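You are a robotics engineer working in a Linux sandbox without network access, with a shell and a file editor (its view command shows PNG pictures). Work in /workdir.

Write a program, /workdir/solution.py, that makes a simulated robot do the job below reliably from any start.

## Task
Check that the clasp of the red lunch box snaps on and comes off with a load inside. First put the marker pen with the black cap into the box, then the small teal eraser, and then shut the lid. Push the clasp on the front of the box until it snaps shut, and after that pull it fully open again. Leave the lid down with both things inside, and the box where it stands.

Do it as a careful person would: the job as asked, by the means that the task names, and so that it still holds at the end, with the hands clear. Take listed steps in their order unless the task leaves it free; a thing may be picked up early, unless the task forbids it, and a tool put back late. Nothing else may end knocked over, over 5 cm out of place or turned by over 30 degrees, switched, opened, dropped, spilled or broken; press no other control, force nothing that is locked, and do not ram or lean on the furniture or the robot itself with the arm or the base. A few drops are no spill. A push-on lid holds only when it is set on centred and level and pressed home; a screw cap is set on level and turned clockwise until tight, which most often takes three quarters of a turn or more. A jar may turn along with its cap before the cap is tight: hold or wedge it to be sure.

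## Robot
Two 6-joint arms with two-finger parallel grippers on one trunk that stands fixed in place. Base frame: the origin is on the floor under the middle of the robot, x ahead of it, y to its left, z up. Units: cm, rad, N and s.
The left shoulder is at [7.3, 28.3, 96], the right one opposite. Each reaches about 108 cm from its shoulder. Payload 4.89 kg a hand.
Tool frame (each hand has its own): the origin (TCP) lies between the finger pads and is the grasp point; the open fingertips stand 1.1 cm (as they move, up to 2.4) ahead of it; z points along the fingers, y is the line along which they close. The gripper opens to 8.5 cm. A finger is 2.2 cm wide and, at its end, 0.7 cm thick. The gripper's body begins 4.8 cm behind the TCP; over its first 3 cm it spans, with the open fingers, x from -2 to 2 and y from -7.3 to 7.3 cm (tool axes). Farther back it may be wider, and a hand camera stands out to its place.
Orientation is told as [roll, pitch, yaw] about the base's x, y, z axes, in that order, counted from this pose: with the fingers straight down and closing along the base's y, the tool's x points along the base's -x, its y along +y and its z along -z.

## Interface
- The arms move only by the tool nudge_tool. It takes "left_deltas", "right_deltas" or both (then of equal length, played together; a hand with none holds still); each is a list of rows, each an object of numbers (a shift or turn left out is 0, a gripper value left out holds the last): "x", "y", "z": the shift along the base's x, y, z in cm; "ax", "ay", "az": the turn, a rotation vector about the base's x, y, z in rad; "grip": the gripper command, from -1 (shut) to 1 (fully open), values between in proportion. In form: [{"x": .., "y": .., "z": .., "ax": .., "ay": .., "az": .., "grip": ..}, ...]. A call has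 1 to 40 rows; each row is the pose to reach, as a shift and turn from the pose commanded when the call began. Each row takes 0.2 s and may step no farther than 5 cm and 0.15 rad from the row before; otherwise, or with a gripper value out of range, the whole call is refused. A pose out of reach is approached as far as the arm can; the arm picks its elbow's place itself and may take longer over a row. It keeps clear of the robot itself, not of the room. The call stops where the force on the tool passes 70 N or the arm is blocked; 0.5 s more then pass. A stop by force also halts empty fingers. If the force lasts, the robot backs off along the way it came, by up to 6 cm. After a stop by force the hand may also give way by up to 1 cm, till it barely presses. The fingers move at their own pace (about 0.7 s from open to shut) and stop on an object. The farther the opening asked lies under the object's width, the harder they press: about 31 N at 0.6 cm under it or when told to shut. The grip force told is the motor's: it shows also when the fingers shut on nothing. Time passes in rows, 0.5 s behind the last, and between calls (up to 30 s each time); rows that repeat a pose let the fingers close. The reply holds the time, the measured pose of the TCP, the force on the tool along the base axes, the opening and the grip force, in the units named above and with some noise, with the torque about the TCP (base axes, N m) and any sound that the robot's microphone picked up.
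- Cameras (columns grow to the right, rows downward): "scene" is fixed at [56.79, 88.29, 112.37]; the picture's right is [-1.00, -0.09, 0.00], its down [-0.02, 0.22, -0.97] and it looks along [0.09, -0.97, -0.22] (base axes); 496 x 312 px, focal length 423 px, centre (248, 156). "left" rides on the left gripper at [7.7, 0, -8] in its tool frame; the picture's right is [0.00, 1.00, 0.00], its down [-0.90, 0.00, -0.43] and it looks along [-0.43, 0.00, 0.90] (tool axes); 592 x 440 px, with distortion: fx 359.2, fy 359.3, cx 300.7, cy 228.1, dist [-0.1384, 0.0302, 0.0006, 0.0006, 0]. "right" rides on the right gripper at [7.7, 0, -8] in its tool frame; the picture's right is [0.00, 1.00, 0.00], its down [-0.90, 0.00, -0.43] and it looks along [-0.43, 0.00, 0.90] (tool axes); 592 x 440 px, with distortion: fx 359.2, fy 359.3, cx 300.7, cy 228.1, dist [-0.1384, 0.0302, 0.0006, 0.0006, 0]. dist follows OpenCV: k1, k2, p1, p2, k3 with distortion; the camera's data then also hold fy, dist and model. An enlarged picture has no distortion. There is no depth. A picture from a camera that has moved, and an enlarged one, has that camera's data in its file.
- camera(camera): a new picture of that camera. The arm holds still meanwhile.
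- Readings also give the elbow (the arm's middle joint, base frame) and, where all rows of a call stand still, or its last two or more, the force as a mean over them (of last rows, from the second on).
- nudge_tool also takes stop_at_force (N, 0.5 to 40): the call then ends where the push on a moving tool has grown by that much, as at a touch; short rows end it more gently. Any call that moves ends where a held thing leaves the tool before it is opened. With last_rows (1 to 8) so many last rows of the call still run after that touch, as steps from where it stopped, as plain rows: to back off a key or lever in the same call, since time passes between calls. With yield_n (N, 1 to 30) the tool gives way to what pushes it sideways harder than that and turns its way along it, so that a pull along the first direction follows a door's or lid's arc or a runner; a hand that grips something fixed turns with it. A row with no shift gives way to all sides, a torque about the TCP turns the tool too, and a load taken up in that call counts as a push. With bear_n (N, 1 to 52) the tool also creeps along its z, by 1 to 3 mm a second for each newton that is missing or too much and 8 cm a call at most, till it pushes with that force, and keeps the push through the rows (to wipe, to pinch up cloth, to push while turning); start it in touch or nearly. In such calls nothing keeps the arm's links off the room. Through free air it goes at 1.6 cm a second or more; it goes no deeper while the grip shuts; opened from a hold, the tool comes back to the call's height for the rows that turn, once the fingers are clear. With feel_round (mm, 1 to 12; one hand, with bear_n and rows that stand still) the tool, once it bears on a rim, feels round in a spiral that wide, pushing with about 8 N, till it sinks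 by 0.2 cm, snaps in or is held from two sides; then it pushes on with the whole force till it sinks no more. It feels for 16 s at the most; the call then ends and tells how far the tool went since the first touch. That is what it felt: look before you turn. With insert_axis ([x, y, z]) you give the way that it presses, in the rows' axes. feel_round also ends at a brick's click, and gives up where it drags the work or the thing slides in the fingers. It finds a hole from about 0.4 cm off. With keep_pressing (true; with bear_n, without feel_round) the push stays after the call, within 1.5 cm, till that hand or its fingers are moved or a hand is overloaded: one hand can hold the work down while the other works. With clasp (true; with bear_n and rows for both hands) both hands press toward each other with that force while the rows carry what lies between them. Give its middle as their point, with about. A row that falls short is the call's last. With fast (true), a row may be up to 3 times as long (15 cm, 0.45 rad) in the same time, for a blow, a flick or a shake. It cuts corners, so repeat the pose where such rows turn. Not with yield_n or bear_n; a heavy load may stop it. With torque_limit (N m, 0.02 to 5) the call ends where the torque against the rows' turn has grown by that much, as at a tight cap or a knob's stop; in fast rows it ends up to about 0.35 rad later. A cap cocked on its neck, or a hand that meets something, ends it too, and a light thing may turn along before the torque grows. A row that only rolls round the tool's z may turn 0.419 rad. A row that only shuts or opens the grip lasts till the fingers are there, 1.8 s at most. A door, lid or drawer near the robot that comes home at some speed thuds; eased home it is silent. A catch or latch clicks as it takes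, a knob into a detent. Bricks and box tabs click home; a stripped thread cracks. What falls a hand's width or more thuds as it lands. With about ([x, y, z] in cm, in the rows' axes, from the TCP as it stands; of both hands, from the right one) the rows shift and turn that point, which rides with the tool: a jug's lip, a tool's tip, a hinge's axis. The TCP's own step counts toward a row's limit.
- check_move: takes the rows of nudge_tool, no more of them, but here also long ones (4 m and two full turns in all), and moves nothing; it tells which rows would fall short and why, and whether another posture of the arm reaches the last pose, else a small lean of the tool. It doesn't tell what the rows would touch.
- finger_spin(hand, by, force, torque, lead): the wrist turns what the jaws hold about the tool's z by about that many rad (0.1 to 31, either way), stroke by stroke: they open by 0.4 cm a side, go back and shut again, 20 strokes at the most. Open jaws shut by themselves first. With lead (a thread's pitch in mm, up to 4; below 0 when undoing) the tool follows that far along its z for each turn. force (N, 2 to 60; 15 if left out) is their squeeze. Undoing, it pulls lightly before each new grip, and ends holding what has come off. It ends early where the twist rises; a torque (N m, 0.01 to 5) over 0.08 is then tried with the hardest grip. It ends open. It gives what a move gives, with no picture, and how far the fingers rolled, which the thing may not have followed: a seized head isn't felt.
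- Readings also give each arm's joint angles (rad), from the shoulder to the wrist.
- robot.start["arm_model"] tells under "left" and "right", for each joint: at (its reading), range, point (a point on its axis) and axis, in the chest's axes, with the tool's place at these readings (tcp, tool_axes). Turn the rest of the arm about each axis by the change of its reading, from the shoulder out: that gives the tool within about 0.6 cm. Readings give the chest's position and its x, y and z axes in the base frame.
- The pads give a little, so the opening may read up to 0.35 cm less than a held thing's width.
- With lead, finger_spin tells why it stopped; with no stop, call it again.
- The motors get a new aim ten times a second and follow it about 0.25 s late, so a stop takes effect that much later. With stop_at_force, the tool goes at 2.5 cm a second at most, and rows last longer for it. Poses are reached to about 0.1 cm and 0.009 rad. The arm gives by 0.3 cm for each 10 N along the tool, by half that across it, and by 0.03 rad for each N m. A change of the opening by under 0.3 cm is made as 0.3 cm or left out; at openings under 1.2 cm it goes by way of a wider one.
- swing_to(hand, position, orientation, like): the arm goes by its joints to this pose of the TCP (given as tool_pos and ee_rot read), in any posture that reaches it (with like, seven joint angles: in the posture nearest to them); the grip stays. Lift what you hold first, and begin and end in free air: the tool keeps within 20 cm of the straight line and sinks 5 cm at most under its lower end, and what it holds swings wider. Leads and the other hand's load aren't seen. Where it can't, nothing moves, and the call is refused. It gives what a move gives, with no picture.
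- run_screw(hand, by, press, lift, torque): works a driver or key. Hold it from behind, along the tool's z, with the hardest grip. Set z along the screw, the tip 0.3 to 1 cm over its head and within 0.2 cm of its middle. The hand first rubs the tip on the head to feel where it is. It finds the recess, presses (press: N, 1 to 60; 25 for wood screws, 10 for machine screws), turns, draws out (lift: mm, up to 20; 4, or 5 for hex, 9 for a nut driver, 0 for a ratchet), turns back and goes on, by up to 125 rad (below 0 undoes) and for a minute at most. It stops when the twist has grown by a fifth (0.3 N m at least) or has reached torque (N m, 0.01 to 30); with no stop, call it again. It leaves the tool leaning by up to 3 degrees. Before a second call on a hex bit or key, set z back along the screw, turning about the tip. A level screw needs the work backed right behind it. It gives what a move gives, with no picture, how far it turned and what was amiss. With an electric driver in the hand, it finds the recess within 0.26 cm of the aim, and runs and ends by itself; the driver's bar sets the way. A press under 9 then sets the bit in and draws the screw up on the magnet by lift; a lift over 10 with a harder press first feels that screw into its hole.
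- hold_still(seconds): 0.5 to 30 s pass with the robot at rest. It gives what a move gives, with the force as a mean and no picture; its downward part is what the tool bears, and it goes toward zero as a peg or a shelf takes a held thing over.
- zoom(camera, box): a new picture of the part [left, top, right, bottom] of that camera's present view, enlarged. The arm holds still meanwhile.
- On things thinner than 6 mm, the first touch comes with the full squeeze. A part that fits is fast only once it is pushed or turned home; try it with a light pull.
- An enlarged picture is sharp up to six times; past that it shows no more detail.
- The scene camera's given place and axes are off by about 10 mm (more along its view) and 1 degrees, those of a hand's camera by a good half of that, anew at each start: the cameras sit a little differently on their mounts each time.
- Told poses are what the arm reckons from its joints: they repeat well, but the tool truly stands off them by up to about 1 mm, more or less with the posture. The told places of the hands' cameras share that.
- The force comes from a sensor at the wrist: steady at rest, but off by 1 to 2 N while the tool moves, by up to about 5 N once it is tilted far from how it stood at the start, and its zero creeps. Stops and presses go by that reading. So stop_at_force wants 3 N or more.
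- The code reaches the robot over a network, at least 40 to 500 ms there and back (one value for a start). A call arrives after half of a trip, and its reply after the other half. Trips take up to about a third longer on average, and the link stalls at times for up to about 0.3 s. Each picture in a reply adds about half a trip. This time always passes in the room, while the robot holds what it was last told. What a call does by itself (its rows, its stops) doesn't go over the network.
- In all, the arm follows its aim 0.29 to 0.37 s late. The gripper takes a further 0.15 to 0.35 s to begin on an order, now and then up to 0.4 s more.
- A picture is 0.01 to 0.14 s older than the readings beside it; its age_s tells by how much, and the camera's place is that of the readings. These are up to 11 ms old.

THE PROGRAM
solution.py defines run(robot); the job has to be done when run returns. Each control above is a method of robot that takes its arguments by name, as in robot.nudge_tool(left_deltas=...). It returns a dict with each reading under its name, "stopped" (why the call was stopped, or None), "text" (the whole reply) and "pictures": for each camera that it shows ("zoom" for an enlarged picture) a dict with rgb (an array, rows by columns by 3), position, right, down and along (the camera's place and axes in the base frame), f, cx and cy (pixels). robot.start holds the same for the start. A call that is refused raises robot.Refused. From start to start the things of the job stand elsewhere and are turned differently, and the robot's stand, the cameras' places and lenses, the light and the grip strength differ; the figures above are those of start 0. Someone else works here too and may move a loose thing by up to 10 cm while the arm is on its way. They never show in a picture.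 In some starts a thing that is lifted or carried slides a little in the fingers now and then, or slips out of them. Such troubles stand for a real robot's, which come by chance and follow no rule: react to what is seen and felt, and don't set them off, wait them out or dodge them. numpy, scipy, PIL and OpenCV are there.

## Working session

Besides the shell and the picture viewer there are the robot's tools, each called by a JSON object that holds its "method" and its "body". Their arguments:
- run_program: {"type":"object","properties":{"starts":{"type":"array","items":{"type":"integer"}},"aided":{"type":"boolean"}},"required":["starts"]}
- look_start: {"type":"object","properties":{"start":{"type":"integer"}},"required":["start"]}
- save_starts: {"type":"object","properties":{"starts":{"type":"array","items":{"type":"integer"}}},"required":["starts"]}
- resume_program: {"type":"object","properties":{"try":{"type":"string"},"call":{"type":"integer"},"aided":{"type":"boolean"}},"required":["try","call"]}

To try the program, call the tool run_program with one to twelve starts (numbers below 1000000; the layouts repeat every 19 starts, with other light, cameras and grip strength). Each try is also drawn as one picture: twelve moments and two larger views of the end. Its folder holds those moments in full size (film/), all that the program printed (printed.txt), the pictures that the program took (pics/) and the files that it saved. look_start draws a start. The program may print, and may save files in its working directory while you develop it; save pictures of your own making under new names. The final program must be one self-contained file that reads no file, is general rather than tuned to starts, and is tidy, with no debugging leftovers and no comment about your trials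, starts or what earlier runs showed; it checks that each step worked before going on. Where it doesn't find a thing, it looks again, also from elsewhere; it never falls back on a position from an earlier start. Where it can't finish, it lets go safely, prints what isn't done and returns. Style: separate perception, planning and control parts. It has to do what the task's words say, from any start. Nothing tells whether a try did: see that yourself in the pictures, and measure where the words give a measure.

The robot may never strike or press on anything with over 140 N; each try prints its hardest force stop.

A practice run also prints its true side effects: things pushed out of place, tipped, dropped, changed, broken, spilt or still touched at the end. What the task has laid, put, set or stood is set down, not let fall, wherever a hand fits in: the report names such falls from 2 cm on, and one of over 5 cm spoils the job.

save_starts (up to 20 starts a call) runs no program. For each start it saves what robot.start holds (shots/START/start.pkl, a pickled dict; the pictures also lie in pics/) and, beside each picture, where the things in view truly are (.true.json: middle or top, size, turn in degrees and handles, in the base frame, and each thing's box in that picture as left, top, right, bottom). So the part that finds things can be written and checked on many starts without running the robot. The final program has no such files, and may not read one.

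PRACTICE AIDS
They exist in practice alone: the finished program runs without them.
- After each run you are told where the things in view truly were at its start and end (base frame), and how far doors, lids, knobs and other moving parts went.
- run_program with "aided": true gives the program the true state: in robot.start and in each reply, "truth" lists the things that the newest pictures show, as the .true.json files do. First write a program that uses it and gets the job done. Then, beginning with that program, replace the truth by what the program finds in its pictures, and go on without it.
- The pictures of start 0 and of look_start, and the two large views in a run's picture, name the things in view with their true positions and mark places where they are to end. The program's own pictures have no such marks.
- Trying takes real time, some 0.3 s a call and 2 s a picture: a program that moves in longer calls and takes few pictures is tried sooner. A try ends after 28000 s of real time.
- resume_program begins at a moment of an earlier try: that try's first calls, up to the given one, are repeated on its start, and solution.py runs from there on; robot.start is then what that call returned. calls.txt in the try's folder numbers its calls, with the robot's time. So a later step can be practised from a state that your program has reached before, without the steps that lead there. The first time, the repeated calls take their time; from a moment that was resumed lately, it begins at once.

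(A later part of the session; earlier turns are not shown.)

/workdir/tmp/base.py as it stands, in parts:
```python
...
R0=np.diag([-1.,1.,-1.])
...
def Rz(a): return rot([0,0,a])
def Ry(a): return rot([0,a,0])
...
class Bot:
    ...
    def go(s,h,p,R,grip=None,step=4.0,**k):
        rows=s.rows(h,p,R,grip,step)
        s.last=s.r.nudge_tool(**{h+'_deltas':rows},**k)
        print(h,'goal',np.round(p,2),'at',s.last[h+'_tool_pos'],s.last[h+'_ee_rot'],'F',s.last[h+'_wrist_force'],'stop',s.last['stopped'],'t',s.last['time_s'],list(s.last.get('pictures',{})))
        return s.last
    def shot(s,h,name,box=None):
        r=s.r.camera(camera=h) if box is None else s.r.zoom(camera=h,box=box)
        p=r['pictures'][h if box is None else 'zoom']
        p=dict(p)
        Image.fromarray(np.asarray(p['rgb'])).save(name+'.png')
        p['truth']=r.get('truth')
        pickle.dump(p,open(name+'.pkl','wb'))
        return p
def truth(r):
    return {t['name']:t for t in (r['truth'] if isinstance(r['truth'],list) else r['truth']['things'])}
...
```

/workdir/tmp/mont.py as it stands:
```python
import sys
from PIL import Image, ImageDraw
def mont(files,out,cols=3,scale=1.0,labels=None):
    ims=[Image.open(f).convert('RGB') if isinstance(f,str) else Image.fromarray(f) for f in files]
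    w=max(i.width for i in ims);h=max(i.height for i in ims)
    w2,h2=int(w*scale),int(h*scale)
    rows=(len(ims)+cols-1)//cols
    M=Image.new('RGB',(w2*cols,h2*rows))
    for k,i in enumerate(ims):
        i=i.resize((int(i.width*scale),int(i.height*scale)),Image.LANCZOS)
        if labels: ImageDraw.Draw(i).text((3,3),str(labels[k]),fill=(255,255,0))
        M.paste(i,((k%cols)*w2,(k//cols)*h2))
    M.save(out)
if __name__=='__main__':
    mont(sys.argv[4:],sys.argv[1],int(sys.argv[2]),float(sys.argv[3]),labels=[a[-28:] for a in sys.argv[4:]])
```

{"method": "run_program", "body": {"starts": [0], "aided": true}}

```text
start 0: the program ran to its end; ended at 24 s after 18 calls; force stops 0; side effects: none; picture: runs/002_start0/film.png
truly, at the start (base frame, cm): marker pen middle [83.6, -9.1, 76.9], turned 56.0 degrees; lunch box middle [76.1, 21.5, 78.1], turned -100.0 degrees; eraser middle [68.1, -13.6, 76.6], turned 170.0 degrees; lunch box lid middle [87.1, 19.5, 87.0], turned to 105.0 degrees (shut 0.0, open 105.0); lunch box clasp middle [67.5, 23.1, 78.8], turned to 70.1 degrees (shut 0.0, open 80.0)
truly, at the end (base frame, cm): marker pen middle [83.6, -9.1, 76.9], turned 56.0 degrees; lunch box middle [76.1, 21.5, 78.1], turned -100.0 degrees; eraser middle [68.1, -13.6, 76.6], turned 170.0 degrees; lunch box lid middle [87.1, 19.5, 87.0], turned to 105.0 degrees (shut 0.0, open 105.0); lunch box clasp middle [67.5, 23.1, 78.8], turned to 70.1 degrees (shut 0.0, open 80.0); near front hook tab middle [96.4, 52.8, 79.0], turned to 36.0 degrees (shut 90.0, open 0.0); tuck flap middle [95.2, 53.4, 76.1], turned to 0.0 degrees (shut 90.0, open 0.0); near front hook tab middle [94.6, 58.8, 77.9], turned to 18.0 degrees (shut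 90.0, open 0.0); tuck flap middle [97.1, 52.8, 76.2], turned to 0.0 degrees (shut 90.0, open 0.0); front wall middle [98.3, 53.1, 77.2], turned to -0.1 degrees (shut 90.0, open 0.0); tuck flap middle [98.2, 53.3, 76.3], turned to 0.0 degrees (shut 90.0, open 0.0); near lid corner tab middle [100.0, 44.2, 76.1], turned to 0.0 degrees (shut 90.0, open 0.0); front wall middle [102.2, 51.2, 77.4], turned to -0.0 degrees (shut 90.0, open 0.0); near end wall middle [100.8, 58.8, 78.9], turned to 32.0 degrees (shut 90.0, open 0.0); front wall middle [104.2, 45.8, 78.0], turned to 13.0 degrees (shut 90.0, open 0.0); near lid corner tab middle [103.7, 46.0, 76.4], turned to 0.0 degrees (shut 90.0, open 0.0)
truly, parts that move: lunch box lid turns from 0 (shut) to 105 (open) degrees: 105 at the start, 105 to 105 on the way, 105 at the end; lunch box clasp turns from 0 (shut) to 80 (open) degrees: 70.1 at the start, 70.1 to 70.1 on the way, 70.1 at the end; near lid corner tab turns from 90 (shut) to 0 (open) degrees: 41.9 at the start, 41.9 to 41.9 on the way, 41.9 at the end; near lid side flap turns from 90 (shut) to 0 (open) degrees: 31.9 at the start, 31.9 to 31.9 on the way, 31.9 at the end; near back hook tab turns from 90 (shut) to 0 (open) degrees: 62 at the start, 62 to 62 on the way, 62 at the end; near lid corner tab turns from 90 (shut) to 0 (open) degrees: 41.9 at the start, 41.9 to 41.9 on the way, 41.9 at the end; near end wall turns from 90 (shut) to 0 (open) degrees: 38 at the start, 32 to 38 on the way, 32 at the end; near lid corner tab turns from 90 (shut) to 0 (open) degrees: 0 at the start, 0 to 0 on the way, 0 at the end
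 0.0]}, {'name': 'near back hook tab', 'centre': [103.3, 16.1, 77.6], 'handles': [[102.5, 16.2, 79.1]], 'moves': 'turns', 'axis': [-0.15, 0.99, 0.0], 'pivot': [104.1, 16.5, 76.1], 'now': 62.0, 'shut_open': [90.0, 0.0]}, {'name': 'near lid corner tab', 'centre': [100.0, 44.2, 76.1], 'handles': [[100.9, 42.9, 76.1]], 'moves': 'turns', 'axis': [-0.88, -0.48, 0.0], 'pivot': [99.2, 45.9, 76.1], 'now': 0.0, 'shut_open': [90.0, 0.0]}, {'name': 'near end wall', 'centre': [103.5, 8.4, 77.6], 'handles': [[102.0, 8.2, 78.7]], 'moves': 'turns', 'axis': [-0.15, 0.99, -0.01], 'pivot': [105.4, 8.7, 76.1], 'now': 38.0, 'shut_open': [90.0, 0.0]}, {'name': 'near front hook tab', 'centre': [96.4, 52.8, 79.0], 'handles': [[95.4, 53.6, 80.0]], 'moves': 'turns', 'axis': [0.63, 0.75, -0.21], 'pivot': [97.2, 51.5, 78.0], 'now': 36.0, 'shut_open': [90.0, 0.0]}, {'name': 'tuck flap', 'centre': [95.2, 53.4, 76.1], 'handles': [[94.4, 53.0, 76.1]], 'moves': 'turns', 'axis': [-0.48, 0.88, 0.0], 'pivot': [96.6, 54.1, 76.1], 'now': 0.0, 'shut_open': [90.0, 0.0]}, {'name': 'tuck flap', 'centre': [97.1, 52.8, 76.2], 'handles': [[96.4, 52.3, 76.2]], 'moves': 'turns', 'axis': [-0.62, 0.79, 0.0], 'pivot': [98.3, 53.7, 76.2], 'now': 0.0, 'shut_open': [90.0, 0.0]}, {'name': 'near lid corner tab', 'centre': [103.4, 44.5, 76.2], 'handles': [[104.4, 43.4, 76.2]], 'moves': 'turns', 'axis': [-0.79, -0.62, 0.0], 'pivot': [102.3, 46.0, 76.2], 'now': 0.0, 'shut_open': [90.0, 0.0]}, {'name': 'near front hook tab', 'centre': [104.6, 2.1, 78.3], 'handles': [[103.0, 2.2, 78.9]], 'moves': 'turns', 'axis': [-0.09, 0.6, -0.79], 'pivot': [106.3, 1.8, 78.1], 'now': 20.0, 'shut_open': [90.0, 0.0]}]}
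left goal [58.4  24.75 90.  ] at [58.5, 24.77, 90.04] [-0.002, -0.006, -0.18] F [-0.1, -0.1, 0.0] stop None t 8.2 []
left goal [58.4  24.75 82.  ] at [58.35, 24.71, 81.97] [0.009, -0.595, -0.188] F [-0.5, 0.7, 0.3] stop None t 10.1 []
left goal [58.4  24.75 90.  ] at [58.42, 24.8, 90.05] [-0.002, -0.005, -0.185] F [-0.1, -0.1, -0.2] stop None t 12.4 []
left goal [66.83 37.44 90.  ] at [66.86, 37.4, 89.93] [-0.002, 0.003, -1.751] F [-0.2, -0.2, -0.1] stop None t 15.9 []
left goal [68.53 41.19 82.  ] at [68.52, 41.2, 82.03] [0.007, -0.702, -1.751] F [1.5, -3.9, -0.1] stop None t 18.0 []
left goal [69.62 47.09 92.  ] at [69.57, 47.13, 92.0] [-0.003, -0.702, -1.75] F [1.6, -3.9, -0.6] stop None t 20.5 []
left goal [86.08 48.14 90.  ] at [86.11, 48.1, 89.99] [-0.007, -0.694, -1.75] F [1.4, -4.0, -0.4] stop None t 23.2 []
```

```bash
cd /workdir; ls -R runs/002_start0 | head -60; cat runs/002_start0/calls.txt | cut -c1-200; cut -c1-300 runs/002_start0/printed.txt | head -50; cd runs/002_start0; python3 ../../tmp/mont.py ../../tmp/a.png 3 1 $(find . -name 'a?.png'|sort)
```

```text
runs/002_start0:
a0.pkl
a0.png
a1.pkl
a1.png
a2.pkl
a2.png
a3.pkl
a3.png
a4.pkl
a4.png
a5.pkl
a5.png
a6.pkl
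a6.png
a7.pkl
a7.png
calls.txt
film
film.png
pics
printed.txt
solution.py

runs/002_start0/film:
00_0s.png
01_0s.png
02_6s.png
03_6s.png
04_12s.png
05_12s.png
06_18s.png
07_18s.png
08_23s.png
09_23s.png
10_24s.png
11_24s.png

runs/002_start0/pics:
000_left.json
000_left.png
000_right.json
000_right.png
000_scene.json
000_scene.png
002_left.json
002_left.png
004_left.json
004_left.png
007_left.json
007_left.png
008_zoom.json
008_zoom.png
011_left.json
011_left.png
017_left.json
017_left.png
018_zoom.json
018_zoom.png
022_left.json
1 1.7 s nudge_tool
2 1.9 s camera
3 3.9 s nudge_tool
4 4.1 s camera
5 5.7 s nudge_tool
6 5.9 s camera
7 6.5 s zoom
8 8.2 s nudge_tool
9 10.1 s nudge_tool
10 10.3 s camera
11 12.4 s nudge_tool
12 15.9 s nudge_tool
13 18.0 s nudge_tool
14 18.2 s camera
15 18.7 s zoom
16 20.5 s nudge_tool
17 23.2 s nudge_tool
18 23.4 s camera
[{'name': 'marker pen', 'centre': [83.6, -9.1, 76.9], 'size': [13.5, 2.0, 1.8], 'yaw': 56.0, 'tilt': 0, 'foot_top_z': [76.0, 77.8]}, {'name': 'lunch box', 'centre': [76.1, 21.5, 78.1], 'size': [21.0, 13.8, 4.3], 'yaw': -100.0, 'tilt': 0, 'foot_top_z': [76.0, 80.3]}, {'name': 'eraser', 'centre': [68.
left goal [ 68.23  22.95 106.  ] at [68.28, 22.9, 106.0] [0.0, -0.002, -0.182] F [-0.1, 0.0, -0.3] stop None t 1.7 []
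time_s: 1.7
left_tool_pos: [68.28, 22.9, 106.0]
left_ee_rot: [0.0, -0.002, -0.182]
left_wrist_force: [-0.1, 0.0, -0.3]
left_moment: [0.0, 0.0, 0.0]
left_grip_width: 8.5
left_grasp_force: 0.1
left_joint angles: [0.091, 0.358, 0.0, 1.356, 1.716, 1.571, -0.091]
left_elbow: [20.8, 39.99, 135.8]
right_tool_pos: [46.49, -9.6, 118.39]
right_ee_rot: [0.0, 0.0, -0.002]
right_wrist_force: [0.0, 0.1, 0.2]
right_moment: [-0.01, 0.0, -0.01]
right_grip_width: 8.5
right_grasp_force: 0.0
right_joint angles: [0.414, 0.026, 0.0, 1.44, 1.466, 1.571, 0.414]
right_elbow: [6.7, -40.91, 138.51]
left joints allow a turn about the tool's z of: [2.967, -3.142]
chest position: [-0.0, 0.0, 95.99]
chest axes: [[1.0, -0.0001, 0.0], [0.0001, 1.0, -0.0001], [0.0, 0.0001, 1.0]]
dict_keys(['stopped', 'text', 'time_s', 'left_tool_pos', 'left_ee_rot', 'left_wrist_force', 'left_moment', 'left_grip_width', 'left_grasp_force', 'left_joint angles', 'left_elbow', 'right_tool_pos', 'right_ee_rot', 'right_wrist_force', 'right_moment', 'right_grip_width', 'right_grasp_force', 'right_
left goal [62.33 24.03 94.  ] at [62.25, 24.09, 94.02] [0.0, -0.004, -0.18] F [0.0, -0.2, -0.1] stop None t 3.9 []
left goal [66.26 23.31 88.  ] at [66.24, 23.28, 87.96] [-0.002, 0.009, -0.179] F [-0.2, -0.4, 0.4] stop None t 5.7 []
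{'position': array([58.73, 24.61, 96.03]), 'right': array([ 0.1794,  0.9837, -0.0025]), 'down': array([ 0.8903, -0.1613,  0.4257]), 'along': array([ 0.4184, -0.0787, -0.9048]), 'f': 1037.7, 'cx': 298.2, 'cy': 320.7, 'age_s': 0.031, 'truth': [{'name': 'marker pen', 'centre': [83.6, -9.1, 76.9], 'size
left goal [58.4  24.75 90.  ] at [58.5, 24.77, 90.04] [-0.002, -0.006, -0.18] F [-0.1, -0.1, 0.0] stop None t 8.2 []
left goal [58.4  24.75 82.  ] at [58.35, 24.71, 81.97] [0.009, -0.595, -0.188] F [-0.5, 0.7, 0.3] stop None t 10.1 []
left goal [58.4  24.75 90.  ] at [58.42, 24.8, 90.05] [-0.002, -0.005, -0.185] F [-0.1, -0.1, -0.2] stop None t 12.4 []
left goal [66.83 37.44 90.  ] at [66.86, 37.4, 89.93] [-0.002, 0.003, -1.751] F [-0.2, -0.2, -0.1] stop None t 15.9 []
left goal [68.53 41.19 82.  ] at [68.52, 41.2, 82.03] [0.007, -0.702, -1.751] F [1.5, -3.9, -0.1] stop None t 18.0 []
left goal [69.62 47.09 92.  ] at [69.57, 47.13, 92.0] [-0.003, -0.702, -1.75] F [1.6, -3.9, -0.6] stop None t 20.5 []
left goal [86.08 48.14 90.  ] at [86.11, 48.1, 89.99] [-0.007, -0.694, -1.75] F [1.4, -4.0, -0.4] stop None t 23.2 []
```

View /workdir/tmp/a.png

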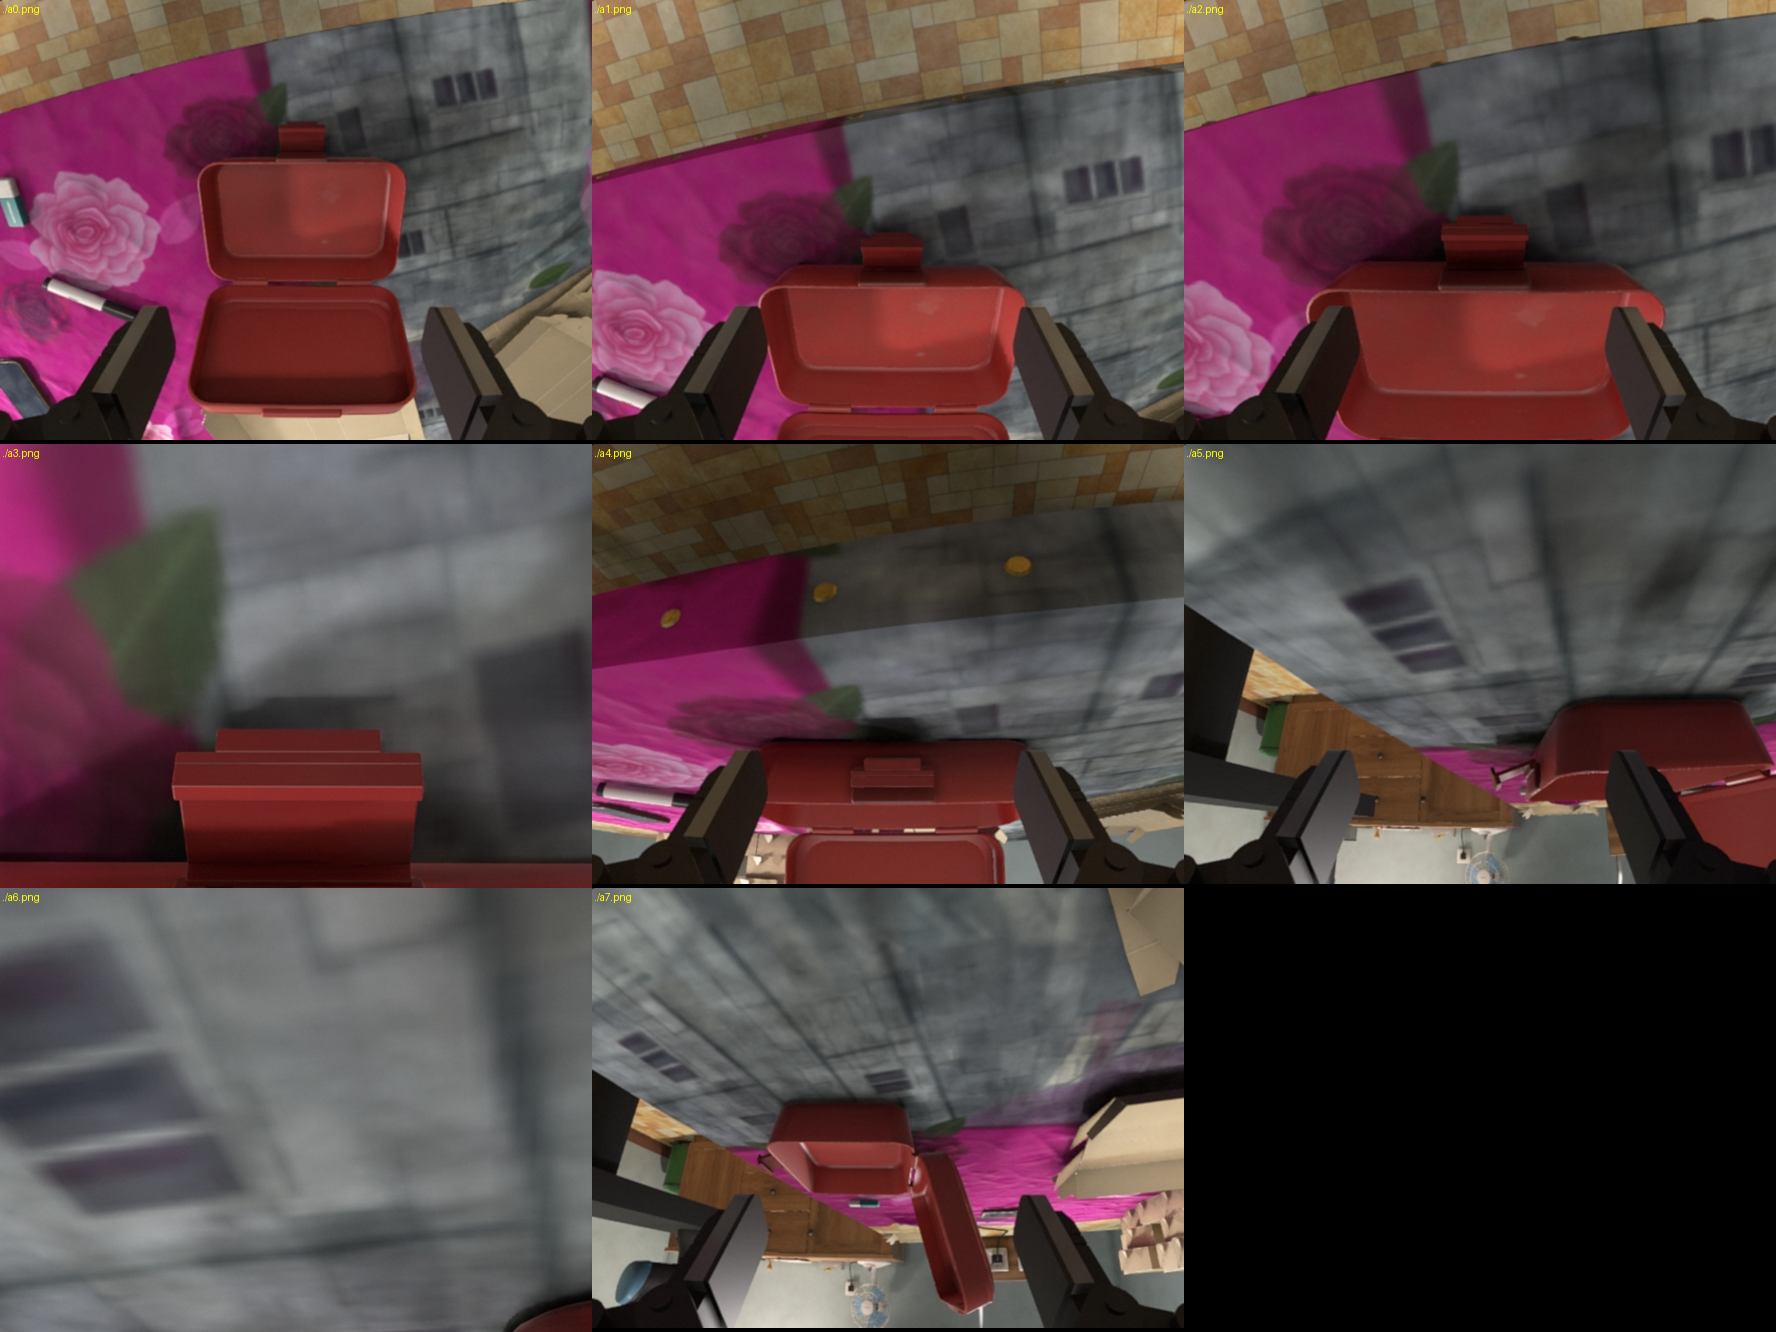

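```bash
cd /workdir; cat >> tmp/base.py <<'E'
def proj(p,X):
    d=np.asarray(X)-p['position']; x=d@p['right']/(d@p['along']); y=d@p['down']/(d@p['along'])
    if 'dist' in p and p['dist'] is not None:
        k=p['dist']; r2=x*x+y*y; s=1+k[0]*r2+k[1]*r2*r2
        x,y=x*s+2*k[2]*x*y+k[3]*(r2+2*x*x), y*s+k[2]*(r2+2*y*y)+2*k[3]*x*y
    return np.array([p['cx']+p['f']*x,p['cy']+p.get('fy',p['f'])*y])
def zbox(p,X,w):
    q=proj(p,X); H,W=p['rgb'].shape[:2]; h=w*0.75
    x=np.clip(q[0]-w/2,0,W-w); y=np.clip(q[1]-h/2,0,H-h)
    return [int(x),int(y),int(x+w),int(y+h)]
E
cat tmp/base.py > solution.py; cat >> solution.py <<'E'
def run(robot):
    b=Bot(robot)
    T=truth(robot.start)
    c=np.array(T['lunch box']['centre']); c[2]=76
    ax=np.array(T['lunch box lid']['axis']); yaw=np.arctan2(-ax[0],ax[1])
    B=Rz(yaw)
    def at(u,v,z): return c+B@np.array([u,v,z])
    S=B@Rz(-np.pi/2)@Ry(-0.7)@R0
    b.go('left',at(-9,20,25),B@Rz(-np.pi/2)@R0)
    b.go('left',at(-9,16,12),S)
    b.go('left',at(-12,7,4.0),S)
    p=b.shot('left','a0')
    b.shot('left','a1',zbox(p,at(-8.7,2,3),200))
    b.go('left',at(-12,20,6.0),S)
    b.go('left',at(-8.5,18,4.0),S)
    p=b.shot('left','a2')
    b.shot('left','a3',zbox(p,at(-8.7,2,3),100))
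    b.go('left',at(-8.5,22,17),S)
    b.go('left',at(11,22,20),S)
    p=b.shot('left','a4')
    b.shot('left','a5',zbox(p,at(11,2,18),140))
    b.go('left',at(9,24,8),S)
    p=b.shot('left','a6')
    b.shot('left','a7',zbox(p,at(8,8,5),200))
E
```

```text
(no output)
```

{"method": "run_program", "body": {"starts": [4], "aided": true}}

```text
start 4: the program ran to its end; ended at 18 s after 16 calls; force stops 0; side effects: none; picture: runs/003_start4/film.png
truly, at the start (base frame, cm): marker pen middle [78.4, -22.1, 76.9], turned 8.0 degrees; lunch box middle [70.0, 15.0, 78.1], turned -90.0 degrees; eraser middle [66.6, -26.2, 76.6], turned 91.0 degrees; lunch box lid middle [81.2, 15.0, 87.0], turned to 105.0 degrees (shut 0.0, open 105.0); lunch box clasp middle [61.3, 15.0, 78.8], turned to 70.1 degrees (shut 0.0, open 80.0)
truly, at the end (base frame, cm): marker pen middle [78.4, -22.1, 76.9], turned 8.0 degrees; lunch box middle [70.9, 13.9, 78.2], turned -87.0 degrees; eraser middle [66.6, -26.2, 76.6], turned 91.0 degrees; lunch box lid middle [82.1, 14.5, 87.0], turned to 105.0 degrees (shut 0.0, open 105.0); lunch box clasp middle [62.2, 13.5, 78.8], turned to 70.3 degrees (shut 0.0, open 80.0); near front hook tab middle [96.4, 42.8, 79.0], turned to 36.0 degrees (shut 90.0, open 0.0); tuck flap middle [95.2, 43.4, 76.1], turned to 0.0 degrees (shut 90.0, open 0.0); tuck flap middle [97.1, 42.8, 76.2], turned to 0.0 degrees (shut 90.0, open 0.0); front wall middle [98.3, 43.1, 77.2], turned to -0.1 degrees (shut 90.0, open 0.0); tuck flap middle [98.2, 43.3, 76.3], turned to 0.0 degrees (shut 90.0, open 0.0); near lid corner tab middle [100.0, 34.2, 76.1], turned to 0.0 degrees (shut 90.0, open 0.0); front wall middle [102.2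, 41.2, 77.4], turned to -0.0 degrees (shut 90.0, open 0.0); near end wall middle [100.8, 48.8, 78.9], turned to 32.0 degrees (shut 90.0, open 0.0); front wall middle [104.2, 35.8, 78.0], turned to 13.0 degrees (shut 90.0, open 0.0); near end wall middle [99.6, 54.7, 78.2], turned to 16.0 degrees (shut 90.0, open 0.0); near lid corner tab middle [101.1, 19.8, 78.9], turned to 41.9 degrees (shut 90.0, open 0.0)
truly, parts that move: lunch box lid turns from 0 (shut) to 105 (open) degrees: 105 at the start, 105 to 105 on the way, 105 at the end; lunch box clasp turns from 0 (shut) to 80 (open) degrees: 70.1 at the start, 70.1 to 70.3 on the way, 70.3 at the end; far lid corner tab turns from 90 (shut) to 0 (open) degrees: -0 at the start, -0 to -0 on the way, -0 at the end; near front hook tab turns from 90 (shut) to 0 (open) degrees: -0 at the start, -0 to -0 on the way, -0 at the end; far lid corner tab turns from 90 (shut) to 0 (open) degrees: 0 at the start, 0 to 0 on the way, 0 at the end; near front hook tab turns from 90 (shut) to 0 (open) degrees: 36 at the start, 36 to 36 on the way, 36 at the end; far lid corner tab turns from 90 (shut) to 0 (open) degrees: 0 at the start, 0 to 0 on the way, 0 at the end; near front hook tab turns from 90 (shut) to 0 (open) degrees: 18 at the start, 18 to 18 on the way, 18 at the end
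left goal [ 61.  35. 101.] at [60.93, 35.01, 101.03] [-0.005, -0.002, -1.571] F [-0.5, -0.1, 0.4] stop None t 3.4 []
left goal [61. 31. 88.] at [61.08, 31.01, 88.08] [0.009, -0.7, -1.573] F [-0.5, -1.5, -0.4] stop None t 5.3 []
left goal [58. 22. 80.] at [57.93, 21.96, 79.9] [0.001, -0.697, -1.571] F [-0.1, -1.2, -0.5] stop None t 6.9 []
left goal [58. 35. 82.] at [58.06, 35.03, 82.03] [0.003, -0.698, -1.571] F [0.0, -1.7, -1.3] stop None t 9.2 []
left goal [61.5 33.  80. ] at [61.47, 32.95, 79.95] [-0.014, -0.705, -1.562] F [0.1, -1.3, -0.7] stop None t 10.4 []
left goal [61.5 37.  93. ] at [61.49, 37.07, 93.06] [0.003, -0.698, -1.578] F [0.0, -1.8, -1.1] stop None t 12.8 []
left goal [81. 37. 96.] at [81.03, 36.93, 95.92] [0.005, -0.698, -1.574] F [-0.1, -1.5, -0.9] stop None t 14.7 []
left goal [79. 39. 84.] at [78.99, 39.08, 84.04] [-0.005, -0.7, -1.569] F [0.5, -1.8, -0.7] stop None t 17.1 []
```

```bash
cd /workdir/runs/003_start4; python3 -c "
import sys; sys.path.insert(0,'../../tmp')
from mont import mont
import numpy as np
from PIL import Image
mont([np.ascontiguousarray((255*(np.array(Image.open(f'a{i}.png').convert('RGB'))/255)**0.7).astype('uint8')[::-1,::-1]) for i in range(8)],'../../tmp/a.png',3,1)"
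```

```text
(no output)
```

View /workdir/tmp/a.png

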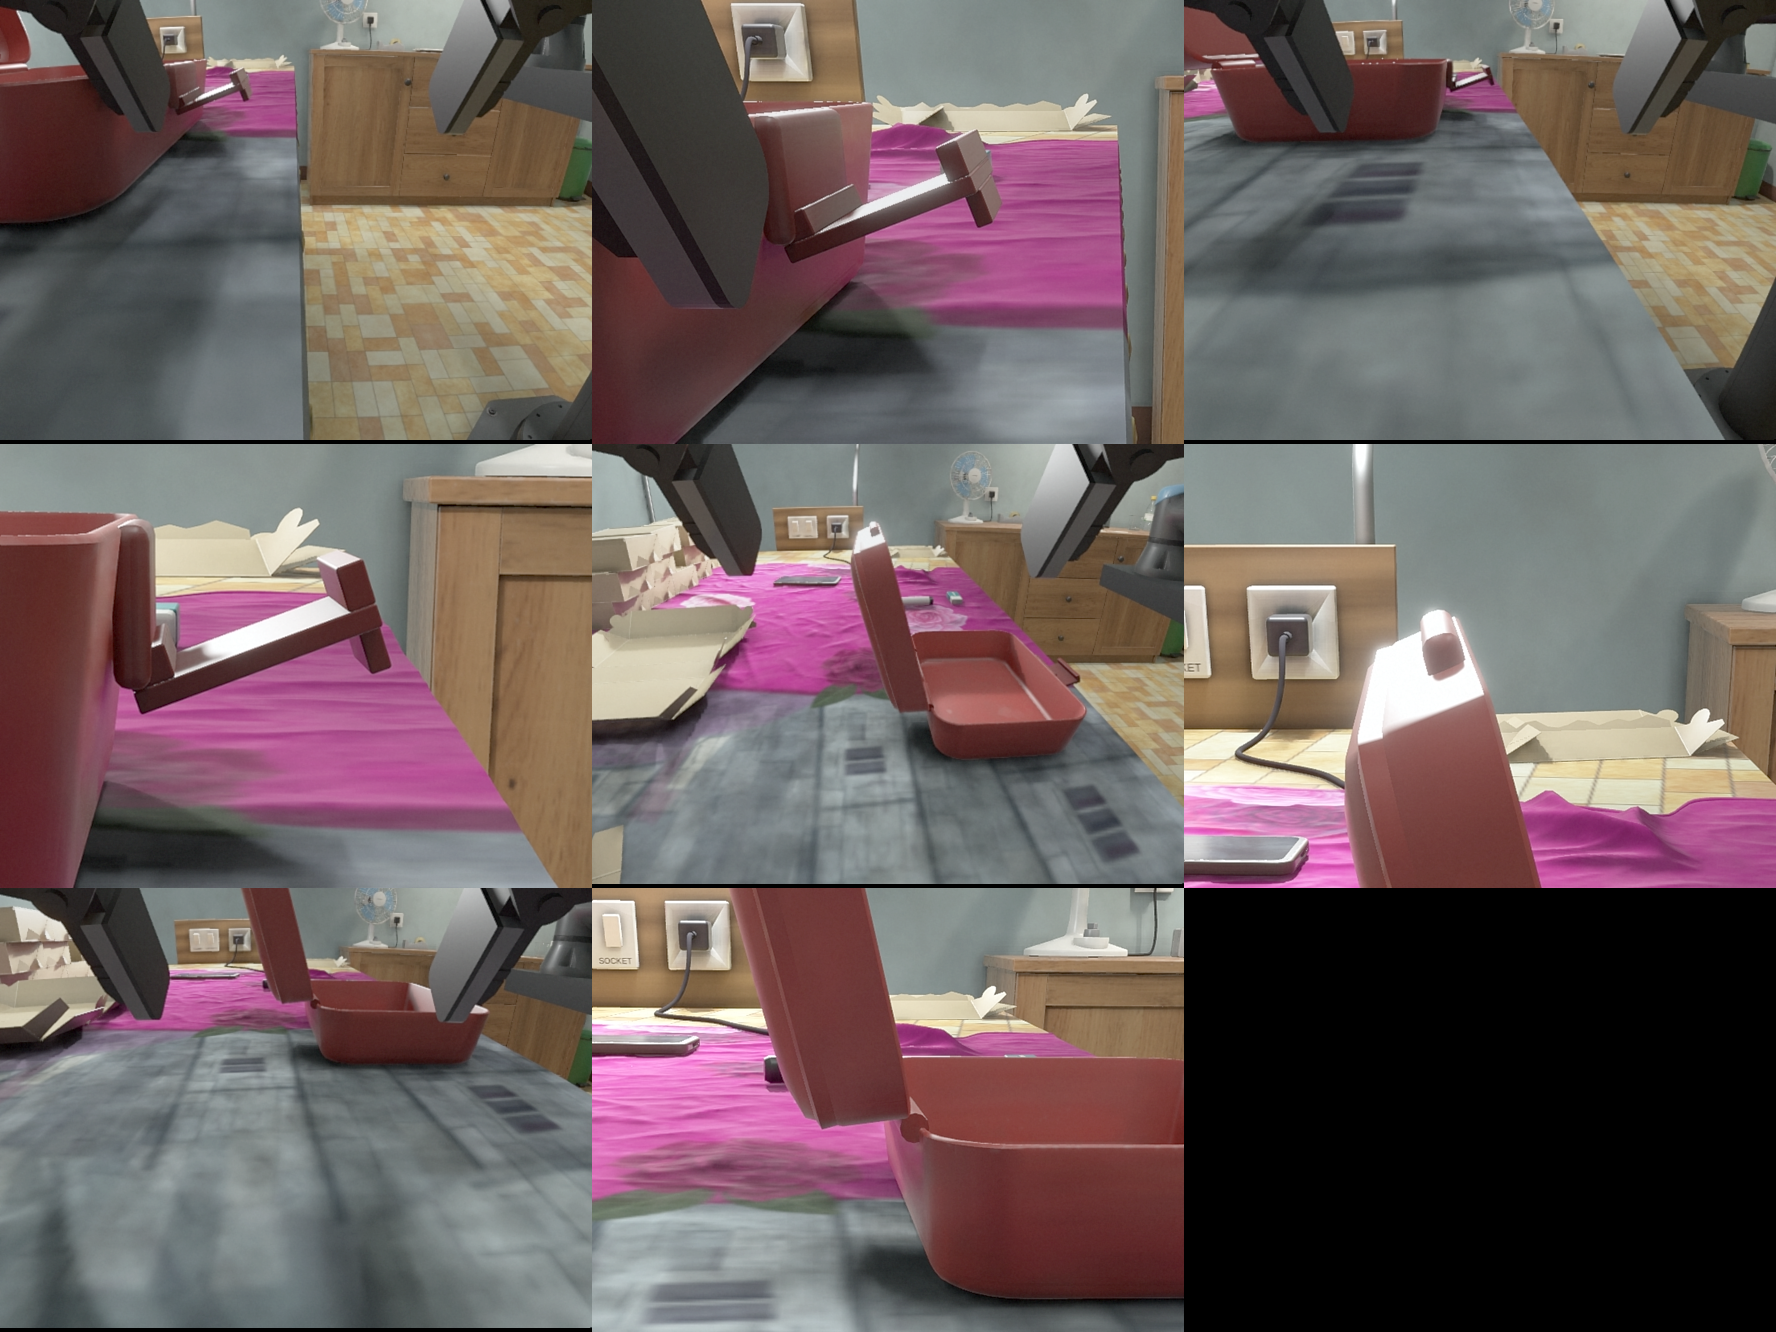

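```bash
cd /workdir; cat >> tmp/base.py <<'E'
def st(r):
    T=truth(r); s=''
    if 'lunch box' in T: s+=f"box {T['lunch box']['centre']} yaw {T['lunch box']['yaw']} tilt {T['lunch box']['tilt']}"
    for n in ('lunch box lid','lunch box clasp'):
        if n in T: s+=f" {n[10:]} {T[n]['now']}"
    ex=[l for l in r['text'].split('\n') if not l.startswith(('left_','right_','time_s','chest','left joints','right joints'))]
    print('    ',s,ex)
    return T
E
sed -i "s/,list(s.last.get('pictures',{})))/)/" tmp/base.py
cat tmp/base.py > solution.py; cat >> solution.py <<'E'
def run(robot):
    b=Bot(robot)
    T=truth(robot.start)
    c=np.array(T['lunch box']['centre']); c[2]=76
    ax=np.array(T['lunch box lid']['axis']); yaw=np.arctan2(-ax[0],ax[1])
    B=Rz(yaw)
    def at(u,v,z): return c+B@np.array([u,v,z])
    S=B@R0
    b.go('left',at(17,0,26),S,grip=-1)
    b.go('left',at(17,0,16.5),S)
    def lidpt(a,r,h):
        a=np.radians(a)
        return at(7.1-r*np.cos(a)+h*np.sin(a),0,4.4+r*np.sin(a)+h*np.cos(a))
    for a in (105,100,95,90,85,80,75,70,60,50,40,30):
        r=b.go('left',lidpt(a,11.5,4.3)+[0,0,1.5],S,step=0.7); T=st(r)
        if T['lunch box lid']['now']<5: break
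    b.go('left',at(-8,0,26),S)
    b.shot('left','a0')
    b.go('left',at(0,0,12),S)
    r=b.go('left',at(0,0,7),S,stop_at_force=5); st(r)
    b.go('left',at(0,0,14),S)
    r=b.go('left',at(0,-16,14),S)
    r=b.go('left',at(0,-16,5),S)
    r=b.go('left',at(0,-16,0),S,stop_at_force=5); st(r)
    b.shot('left','a1')
    r=b.go('left',at(0,-16,15),S)
E
```

```text
(no output)
```

{"method": "run_program", "body": {"starts": [4], "aided": true}}

```text
start 4: the program ran to its end; ended at 30 s after 21 calls; force stops 0; side effects: none; picture: runs/004_start4/film.png
truly, at the start (base frame, cm): marker pen middle [78.4, -22.1, 76.9], turned 8.0 degrees; lunch box middle [70.0, 15.0, 78.1], turned -90.0 degrees; eraser middle [66.6, -26.2, 76.6], turned 91.0 degrees; lunch box lid middle [81.2, 15.0, 87.0], turned to 105.0 degrees (shut 0.0, open 105.0); lunch box clasp middle [61.3, 15.0, 78.8], turned to 70.1 degrees (shut 0.0, open 80.0)
truly, at the end (base frame, cm): marker pen middle [78.4, -22.1, 76.9], turned 8.0 degrees; lunch box middle [70.0, 15.0, 78.2], turned -90.0 degrees; eraser middle [66.6, -26.2, 76.6], turned 91.0 degrees; lunch box lid middle [69.7, 15.0, 82.7], turned to -0.0 degrees (shut 0.0, open 105.0); lunch box clasp middle [61.3, 15.0, 78.8], turned to 70.2 degrees (shut 0.0, open 80.0); near end wall middle [103.5, -1.6, 77.6], turned to 38.0 degrees (shut 90.0, open 0.0); near back hook tab middle [103.3, 6.1, 77.6], turned to 62.0 degrees (shut 90.0, open 0.0); near front hook tab middle [104.6, -7.9, 78.3], turned to 20.0 degrees (shut 90.0, open 0.0); near lid side flap middle [101.7, 14.0, 77.4], turned to 31.9 degrees (shut 90.0, open 0.0)
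truly, parts that move: lunch box lid turns from 0 (shut) to 105 (open) degrees: 105 at the start, -0 to 105 on the way, -0 at the end; lunch box clasp turns from 0 (shut) to 80 (open) degrees: 70.1 at the start, 70.1 to 70.2 on the way, 70.2 at the end; near lid side flap turns from 90 (shut) to 0 (open) degrees: 31.9 at the start, 31.9 to 31.9 on the way, 31.9 at the end; near back hook tab turns from 90 (shut) to 0 (open) degrees: 62 at the start, 62 to 62 on the way, 62 at the end; near end wall turns from 90 (shut) to 0 (open) degrees: 38 at the start, 38 to 38 on the way, 38 at the end; tuck flap turns from 90 (shut) to 0 (open) degrees: 34 at the start, 34 to 34 on the way, 34 at the end; near lid corner tab turns from 90 (shut) to 0 (open) degrees: 0 at the start, 0 to 0 on the way, 0 at the end; lid turns from 90 (shut) to 0 (open) degrees: 4.4 at the start, 4.4 to 4.4 on the way, 4.4 at the end
] F [0.3, 0.0, 0.1] stop None t 10.9
     box [70.0, 15.0, 78.2] yaw -90.0 tilt 0 lid 85.9 clasp 70.1 []
left goal [79.34 15.   93.97] at [79.32, 15.01, 93.88] [-0.005, 0.004, -0.002] F [0.5, -0.4, 0.3] stop None t 12.1
     box [70.0, 15.0, 78.2] yaw -90.0 tilt 0 lid 80.2 clasp 70.2 []
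left goal [78.28 15.   94.12] at [78.24, 14.97, 94.19] [0.003, -0.007, -0.002] F [0.3, -0.3, -0.4] stop None t 13.3
     box [70.0, 15.0, 78.2] yaw -90.0 tilt 0 lid 75.0 clasp 70.2 []
left goal [77.21 15.   94.18] at [77.25, 14.98, 94.16] [0.003, 0.002, -0.002] F [-0.2, -0.3, -0.1] stop None t 14.5
     box [70.0, 15.0, 78.2] yaw -90.0 tilt 0 lid 65.7 clasp 70.2 []
left goal [75.07 15.   94.01] at [75.04, 15.02, 94.03] [-0.005, 0.002, 0.006] F [-0.1, -0.2, -0.2] stop None t 16.1
     box [70.0, 15.0, 78.2] yaw -90.0 tilt 0 lid -0.0 clasp 70.2 ['heard: click']
left goal [ 62.  15. 102.] at [61.97, 15.03, 101.96] [0.002, -0.003, -0.002] F [0.2, -0.2, -0.4] stop None t 17.6
left goal [70. 15. 88.] at [70.02, 14.93, 87.97] [0.003, 0.002, -0.002] F [-0.2, -0.9, 0.0] stop None t 19.9
left goal [70. 15. 83.] at [70.02, 14.96, 85.82] [0.003, 0.0, -0.002] F [0.7, -0.2, 1.3] stop stopped in row 2 (left hand): the force on the tool changed by as much as was asked; the commanded pose now lies on the row's line, as far along as the tool got t 21.8
     box [70.0, 15.0, 78.2] yaw -90.0 tilt 0 lid -0.0 clasp 70.2 ["stopped in row 2 (left hand): the force on the tool changed by as much as was asked; the commanded pose now lies on the row's line, as far along as the tool got"]
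left goal [70. 15. 90.] at [70.02, 15.04, 90.03] [-0.005, 0.002, -0.002] F [0.1, -0.7, -0.4] stop None t 23.0
left goal [70. -1. 90.] at [70.0, -1.04, 89.95] [-0.001, 0.003, 0.007] F [0.0, -0.3, -0.3] stop None t 24.8
left goal [70. -1. 81.] at [69.99, -0.97, 81.01] [0.005, 0.0, -0.002] F [-0.3, -0.7, 0.4] stop None t 26.1
left goal [70. -1. 76.] at [69.96, -0.96, 78.4] [-0.002, -0.003, -0.002] F [0.2, -0.4, 1.0] stop stopped in row 2 (left hand): the force on the tool changed by as much as was asked; the commanded pose now lies on the row's line, as far along as the tool got t 28.3
     box [70.0, 15.0, 78.2] yaw -90.0 tilt 0 lid -0.0 clasp 70.2 ["stopped in row 2 (left hand): the force on the tool changed by as much as was asked; the commanded pose now lies on the row's line, as far along as the tool got"]
left goal [70. -1. 91.] at [69.99, -0.96, 91.03] [-0.002, -0.005, -0.002] F [0.0, -0.3, -0.5] stop None t 30.2
```

```bash
cd /workdir; cat > tmp/base.py <<'E'
import numpy as np, pickle, time
from scipy.spatial.transform import Rotation as Rot
from PIL import Image
R0=np.diag([-1.,1.,-1.])
def rot(v): return Rot.from_rotvec(v).as_matrix()
def Rz(a): return rot([0,0,a])
def Ry(a): return rot([0,a,0])
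def Rx(a): return rot([a,0,0])
D=np.radians
def G(w): return float(np.clip(w/8.5*2-1,-1,1))
class Bot:
    def __init__(s,robot):
        s.r=robot; s.last=robot.start; s.cmd={h:s.pose(h) for h in('left','right')}
    def pose(s,h):
        return np.array(s.last[h+'_tool_pos'],float), Rot.from_euler('xyz',s.last[h+'_ee_rot']).as_matrix()@R0
    def rows(s,h,way,grip=None,step=4.0,astep=0.13,hold=0):
        p0,Rc=s.cmd[h]; pa,Ra=p0,Rc; out=[]
        for p,R in way:
            d=np.array(p)-pa; w=Rot.from_matrix(R@Ra.T).as_rotvec()
            n=max(1,int(np.ceil(max(np.linalg.norm(d)/step,np.linalg.norm(w)/astep))))
            for i in range(1,n+1):
                t=i/n
                r=dict(zip(('x','y','z','ax','ay','az'),map(float,np.r_[pa+d*t-p0,Rot.from_matrix(rot(w*t)@Ra@Rc.T).as_rotvec()])))
                if grip is not None: r['grip']=G(grip)
                out.append(r)
            pa,Ra=np.array(p),R
        return out+[out[-1]]*hold
    def path(s,h,way,grip=None,step=4.0,astep=0.13,hold=0,**k):
        rows=s.rows(h,way,grip,step,astep,hold)
        s.last=s.r.nudge_tool(**{h+'_deltas':rows},**k)
        p,R=way[-1]
        s.cmd[h]=(np.array(p,float),R)
        if s.last['stopped'] or 'bear_n' in k or 'yield_n' in k: s.cmd[h]=s.pose(h)
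        L=s.last
        print(h[0],'err',np.round(s.pose(h)[0]-p,2),'at',np.round(s.loc(s.pose(h)[0]),2),'F',L[h+'_wrist_force'],'M',L[h+'_moment'],'w',L[h+'_grip_width'],'t',L['time_s'])
        st(L)
        return s.last
    def loc(s,p): return s.B.T@(p-s.c)
    def go(s,h,p,R,**k): return s.path(h,[(p,R)],**k)
    def grip(s,h,w): return s.go(h,*s.cmd[h],grip=w)
    def shot(s,h,name,box=None):
        r=s.r.camera(camera=h) if box is None else s.r.zoom(camera=h,box=box)
        p=r['pictures'][h if box is None else 'zoom']
        p=dict(p)
        Image.fromarray(np.asarray(p['rgb'])).save(name+'.png')
        p['truth']=r.get('truth'); p['read']={k:v for k,v in r.items() if k not in('pictures','truth')}
        pickle.dump(p,open(name+'.pkl','wb'))
        s.last=r
        return p
    def frame(s):
        T=truth(s.last)
        s.c=np.array(T['lunch box']['centre']); s.c[2]=76
        ax=np.array(T['lunch box lid']['axis']); s.B=Rz(np.arctan2(-ax[0],ax[1]))
        return (lambda u,v,z: s.c+s.B@np.array([u,v,z])), s.B
def truth(r):
    return {t['name']:t for t in r.get('truth',[])}
def proj(p,X):
    d=np.asarray(X)-p['position']; x=d@p['right']/(d@p['along']); y=d@p['down']/(d@p['along'])
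    if 'dist' in p and p['dist'] is not None:
        k=p['dist']; r2=x*x+y*y; s=1+k[0]*r2+k[1]*r2*r2
        x,y=x*s+2*k[2]*x*y+k[3]*(r2+2*x*x), y*s+k[2]*(r2+2*y*y)+2*k[3]*x*y
    return np.array([p['cx']+p['f']*x,p['cy']+p.get('fy',p['f'])*y])
def zbox(p,X,w):
    q=proj(p,X); H,W=p['rgb'].shape[:2]; h=w*0.75
    x=np.clip(q[0]-w/2,0,W-w); y=np.clip(q[1]-h/2,0,H-h)
    return [int(x),int(y),int(x+w),int(y+h)]
def st(r):
    T=truth(r); s=''
    if 'lunch box' in T: s+=f"box {T['lunch box']['centre']} {T['lunch box']['yaw']} {T['lunch box']['tilt']}"
    for n in ('lunch box lid','lunch box clasp'):
        if n in T: s+=f" {n[10:]} {T[n]['now']}"
    ex=[l[:150] for l in r['text'].split('\n') if not l.startswith(('left_','right_','time_s','chest','left joints','right joints'))]
    print('    ',s,ex)
    return T
def tip(w): return np.interp(w,[0,2,4,6,8.5],[2.4,2.35,2.15,1.8,1.1])
def lid_ease(b,at,B):
    def pose(a,w=6.0,e=1.3,back=0):
        t=D(np.clip(90-a,0,50)); a=D(a)
        P=at(7.1-14*np.cos(a),0,4.4+14*np.sin(a))
        R=B@Ry(-t)@Rz(-np.pi/2)@R0
        y=B@np.array([np.cos(t),0,np.sin(t)]); z=R[:,2]
        e=np.interp(np.degrees(a),[10,50,90],[1.2,2.0,2.8])
        return P+y*w/2+z*(e-tip(w)-back),R
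    p,R=pose(100)
    b.go('left',p+[0,0,8],R,grip=6)
    b.go('left',p,R,step=2)
    for seg in ((95,90,80,70),(60,50),(40,30),(20,),(14,),(9,)):
        b.path('left',[pose(a) for a in seg],step=1.2)
    b.shot('left','lid')
    p,R=pose(9)
    b.go('left',p+B@[-2,0,0.3],R,step=0.3)
    b.go('left',p+B@[-6,0,10],R)
E
cat tmp/base.py > solution.py; cat >> solution.py <<'E'
def run(robot):
    b=Bot(robot); at,B=b.frame()
    lid_ease(b,at,B)
    b.path('left',[(at(-15,3,22),B@R0)],grip=0)
    H=B@Rz(D(80))@Ry(-D(30))@R0
    tp=at(1,-2,7.4)
    rows=b.rows('right',[(tp+[0,0,4]-H[:,2]*2.4,H)])
    r=robot.check_move(right_deltas=rows); print(r)
    r=robot.check_move(right_deltas=[dict(x=90,y=40,z=-20)]); print(r)
    r=robot.check_move(right_deltas=[dict(x=5,y=20,z=-10)]); print(r)
    b.go('right',tp+[0,0,10]-H[:,2]*2.4,H,grip=0)
    b.go('right',tp+[0,0,1.5]-H[:,2]*2.4,H)
    b.go('right',tp+[0,0,-1]-H[:,2]*2.4,H,stop_at_force=5)
    b.shot('right','r0')
    p,R=b.cmd['right']
    b.go('right',p-[0,0,0.4],R,hold=2)
    b.go('right',p-[0,0,0.7],R,hold=2)
    b.shot('scene','s0')
    def cpose(a,off=0.0):
        t=D(np.interp(a,[0,70],[0,35])); a=D(a)
        d=np.array([-np.sin(a),0,np.cos(a)]); n=np.array([-np.cos(a),0,-np.sin(a)])
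        P=at(-7.1,0,2.8)+B@(3.0*d+0.95*n)
        R=B@Ry(-t)@R0
        return P+R[:,0]*(1.1+off)+R[:,2]*(1.0-2.4),R
    p,R=cpose(70,1.5)
    b.go('left',p+[0,0,6],R)
    b.go('left',p,R,step=2)
    b.shot('left','l0')
    for a in (70,60,50,40,30,20,15,10,5,0,-4):
        b.go('left',*cpose(a),step=0.3,hold=1)
        print('   R',b.last['right_wrist_force'])
    b.shot('left','l1')
    b.go('left',*cpose(0,2),step=0.5)
    b.shot('left','l2')
    b.go('left',at(-12,0,16),B@R0,grip=8.5)
    p,R=b.cmd['right']
    b.go('right',p+[0,0,8],R)
    b.go('right',p+[-10,-25,20],R)
    b.shot('left','l3')
    S=B@Rz(-np.pi/2)@Ry(-0.7)@R0
    b.go('left',at(-9,18,16),S)
    b.go('left',at(-8,17,5.0),S)
    p=b.shot('left','l4')
    b.shot('left','l5',zbox(p,at(-7.4,2,4.7),100))
E
```

```text
(no output)
```

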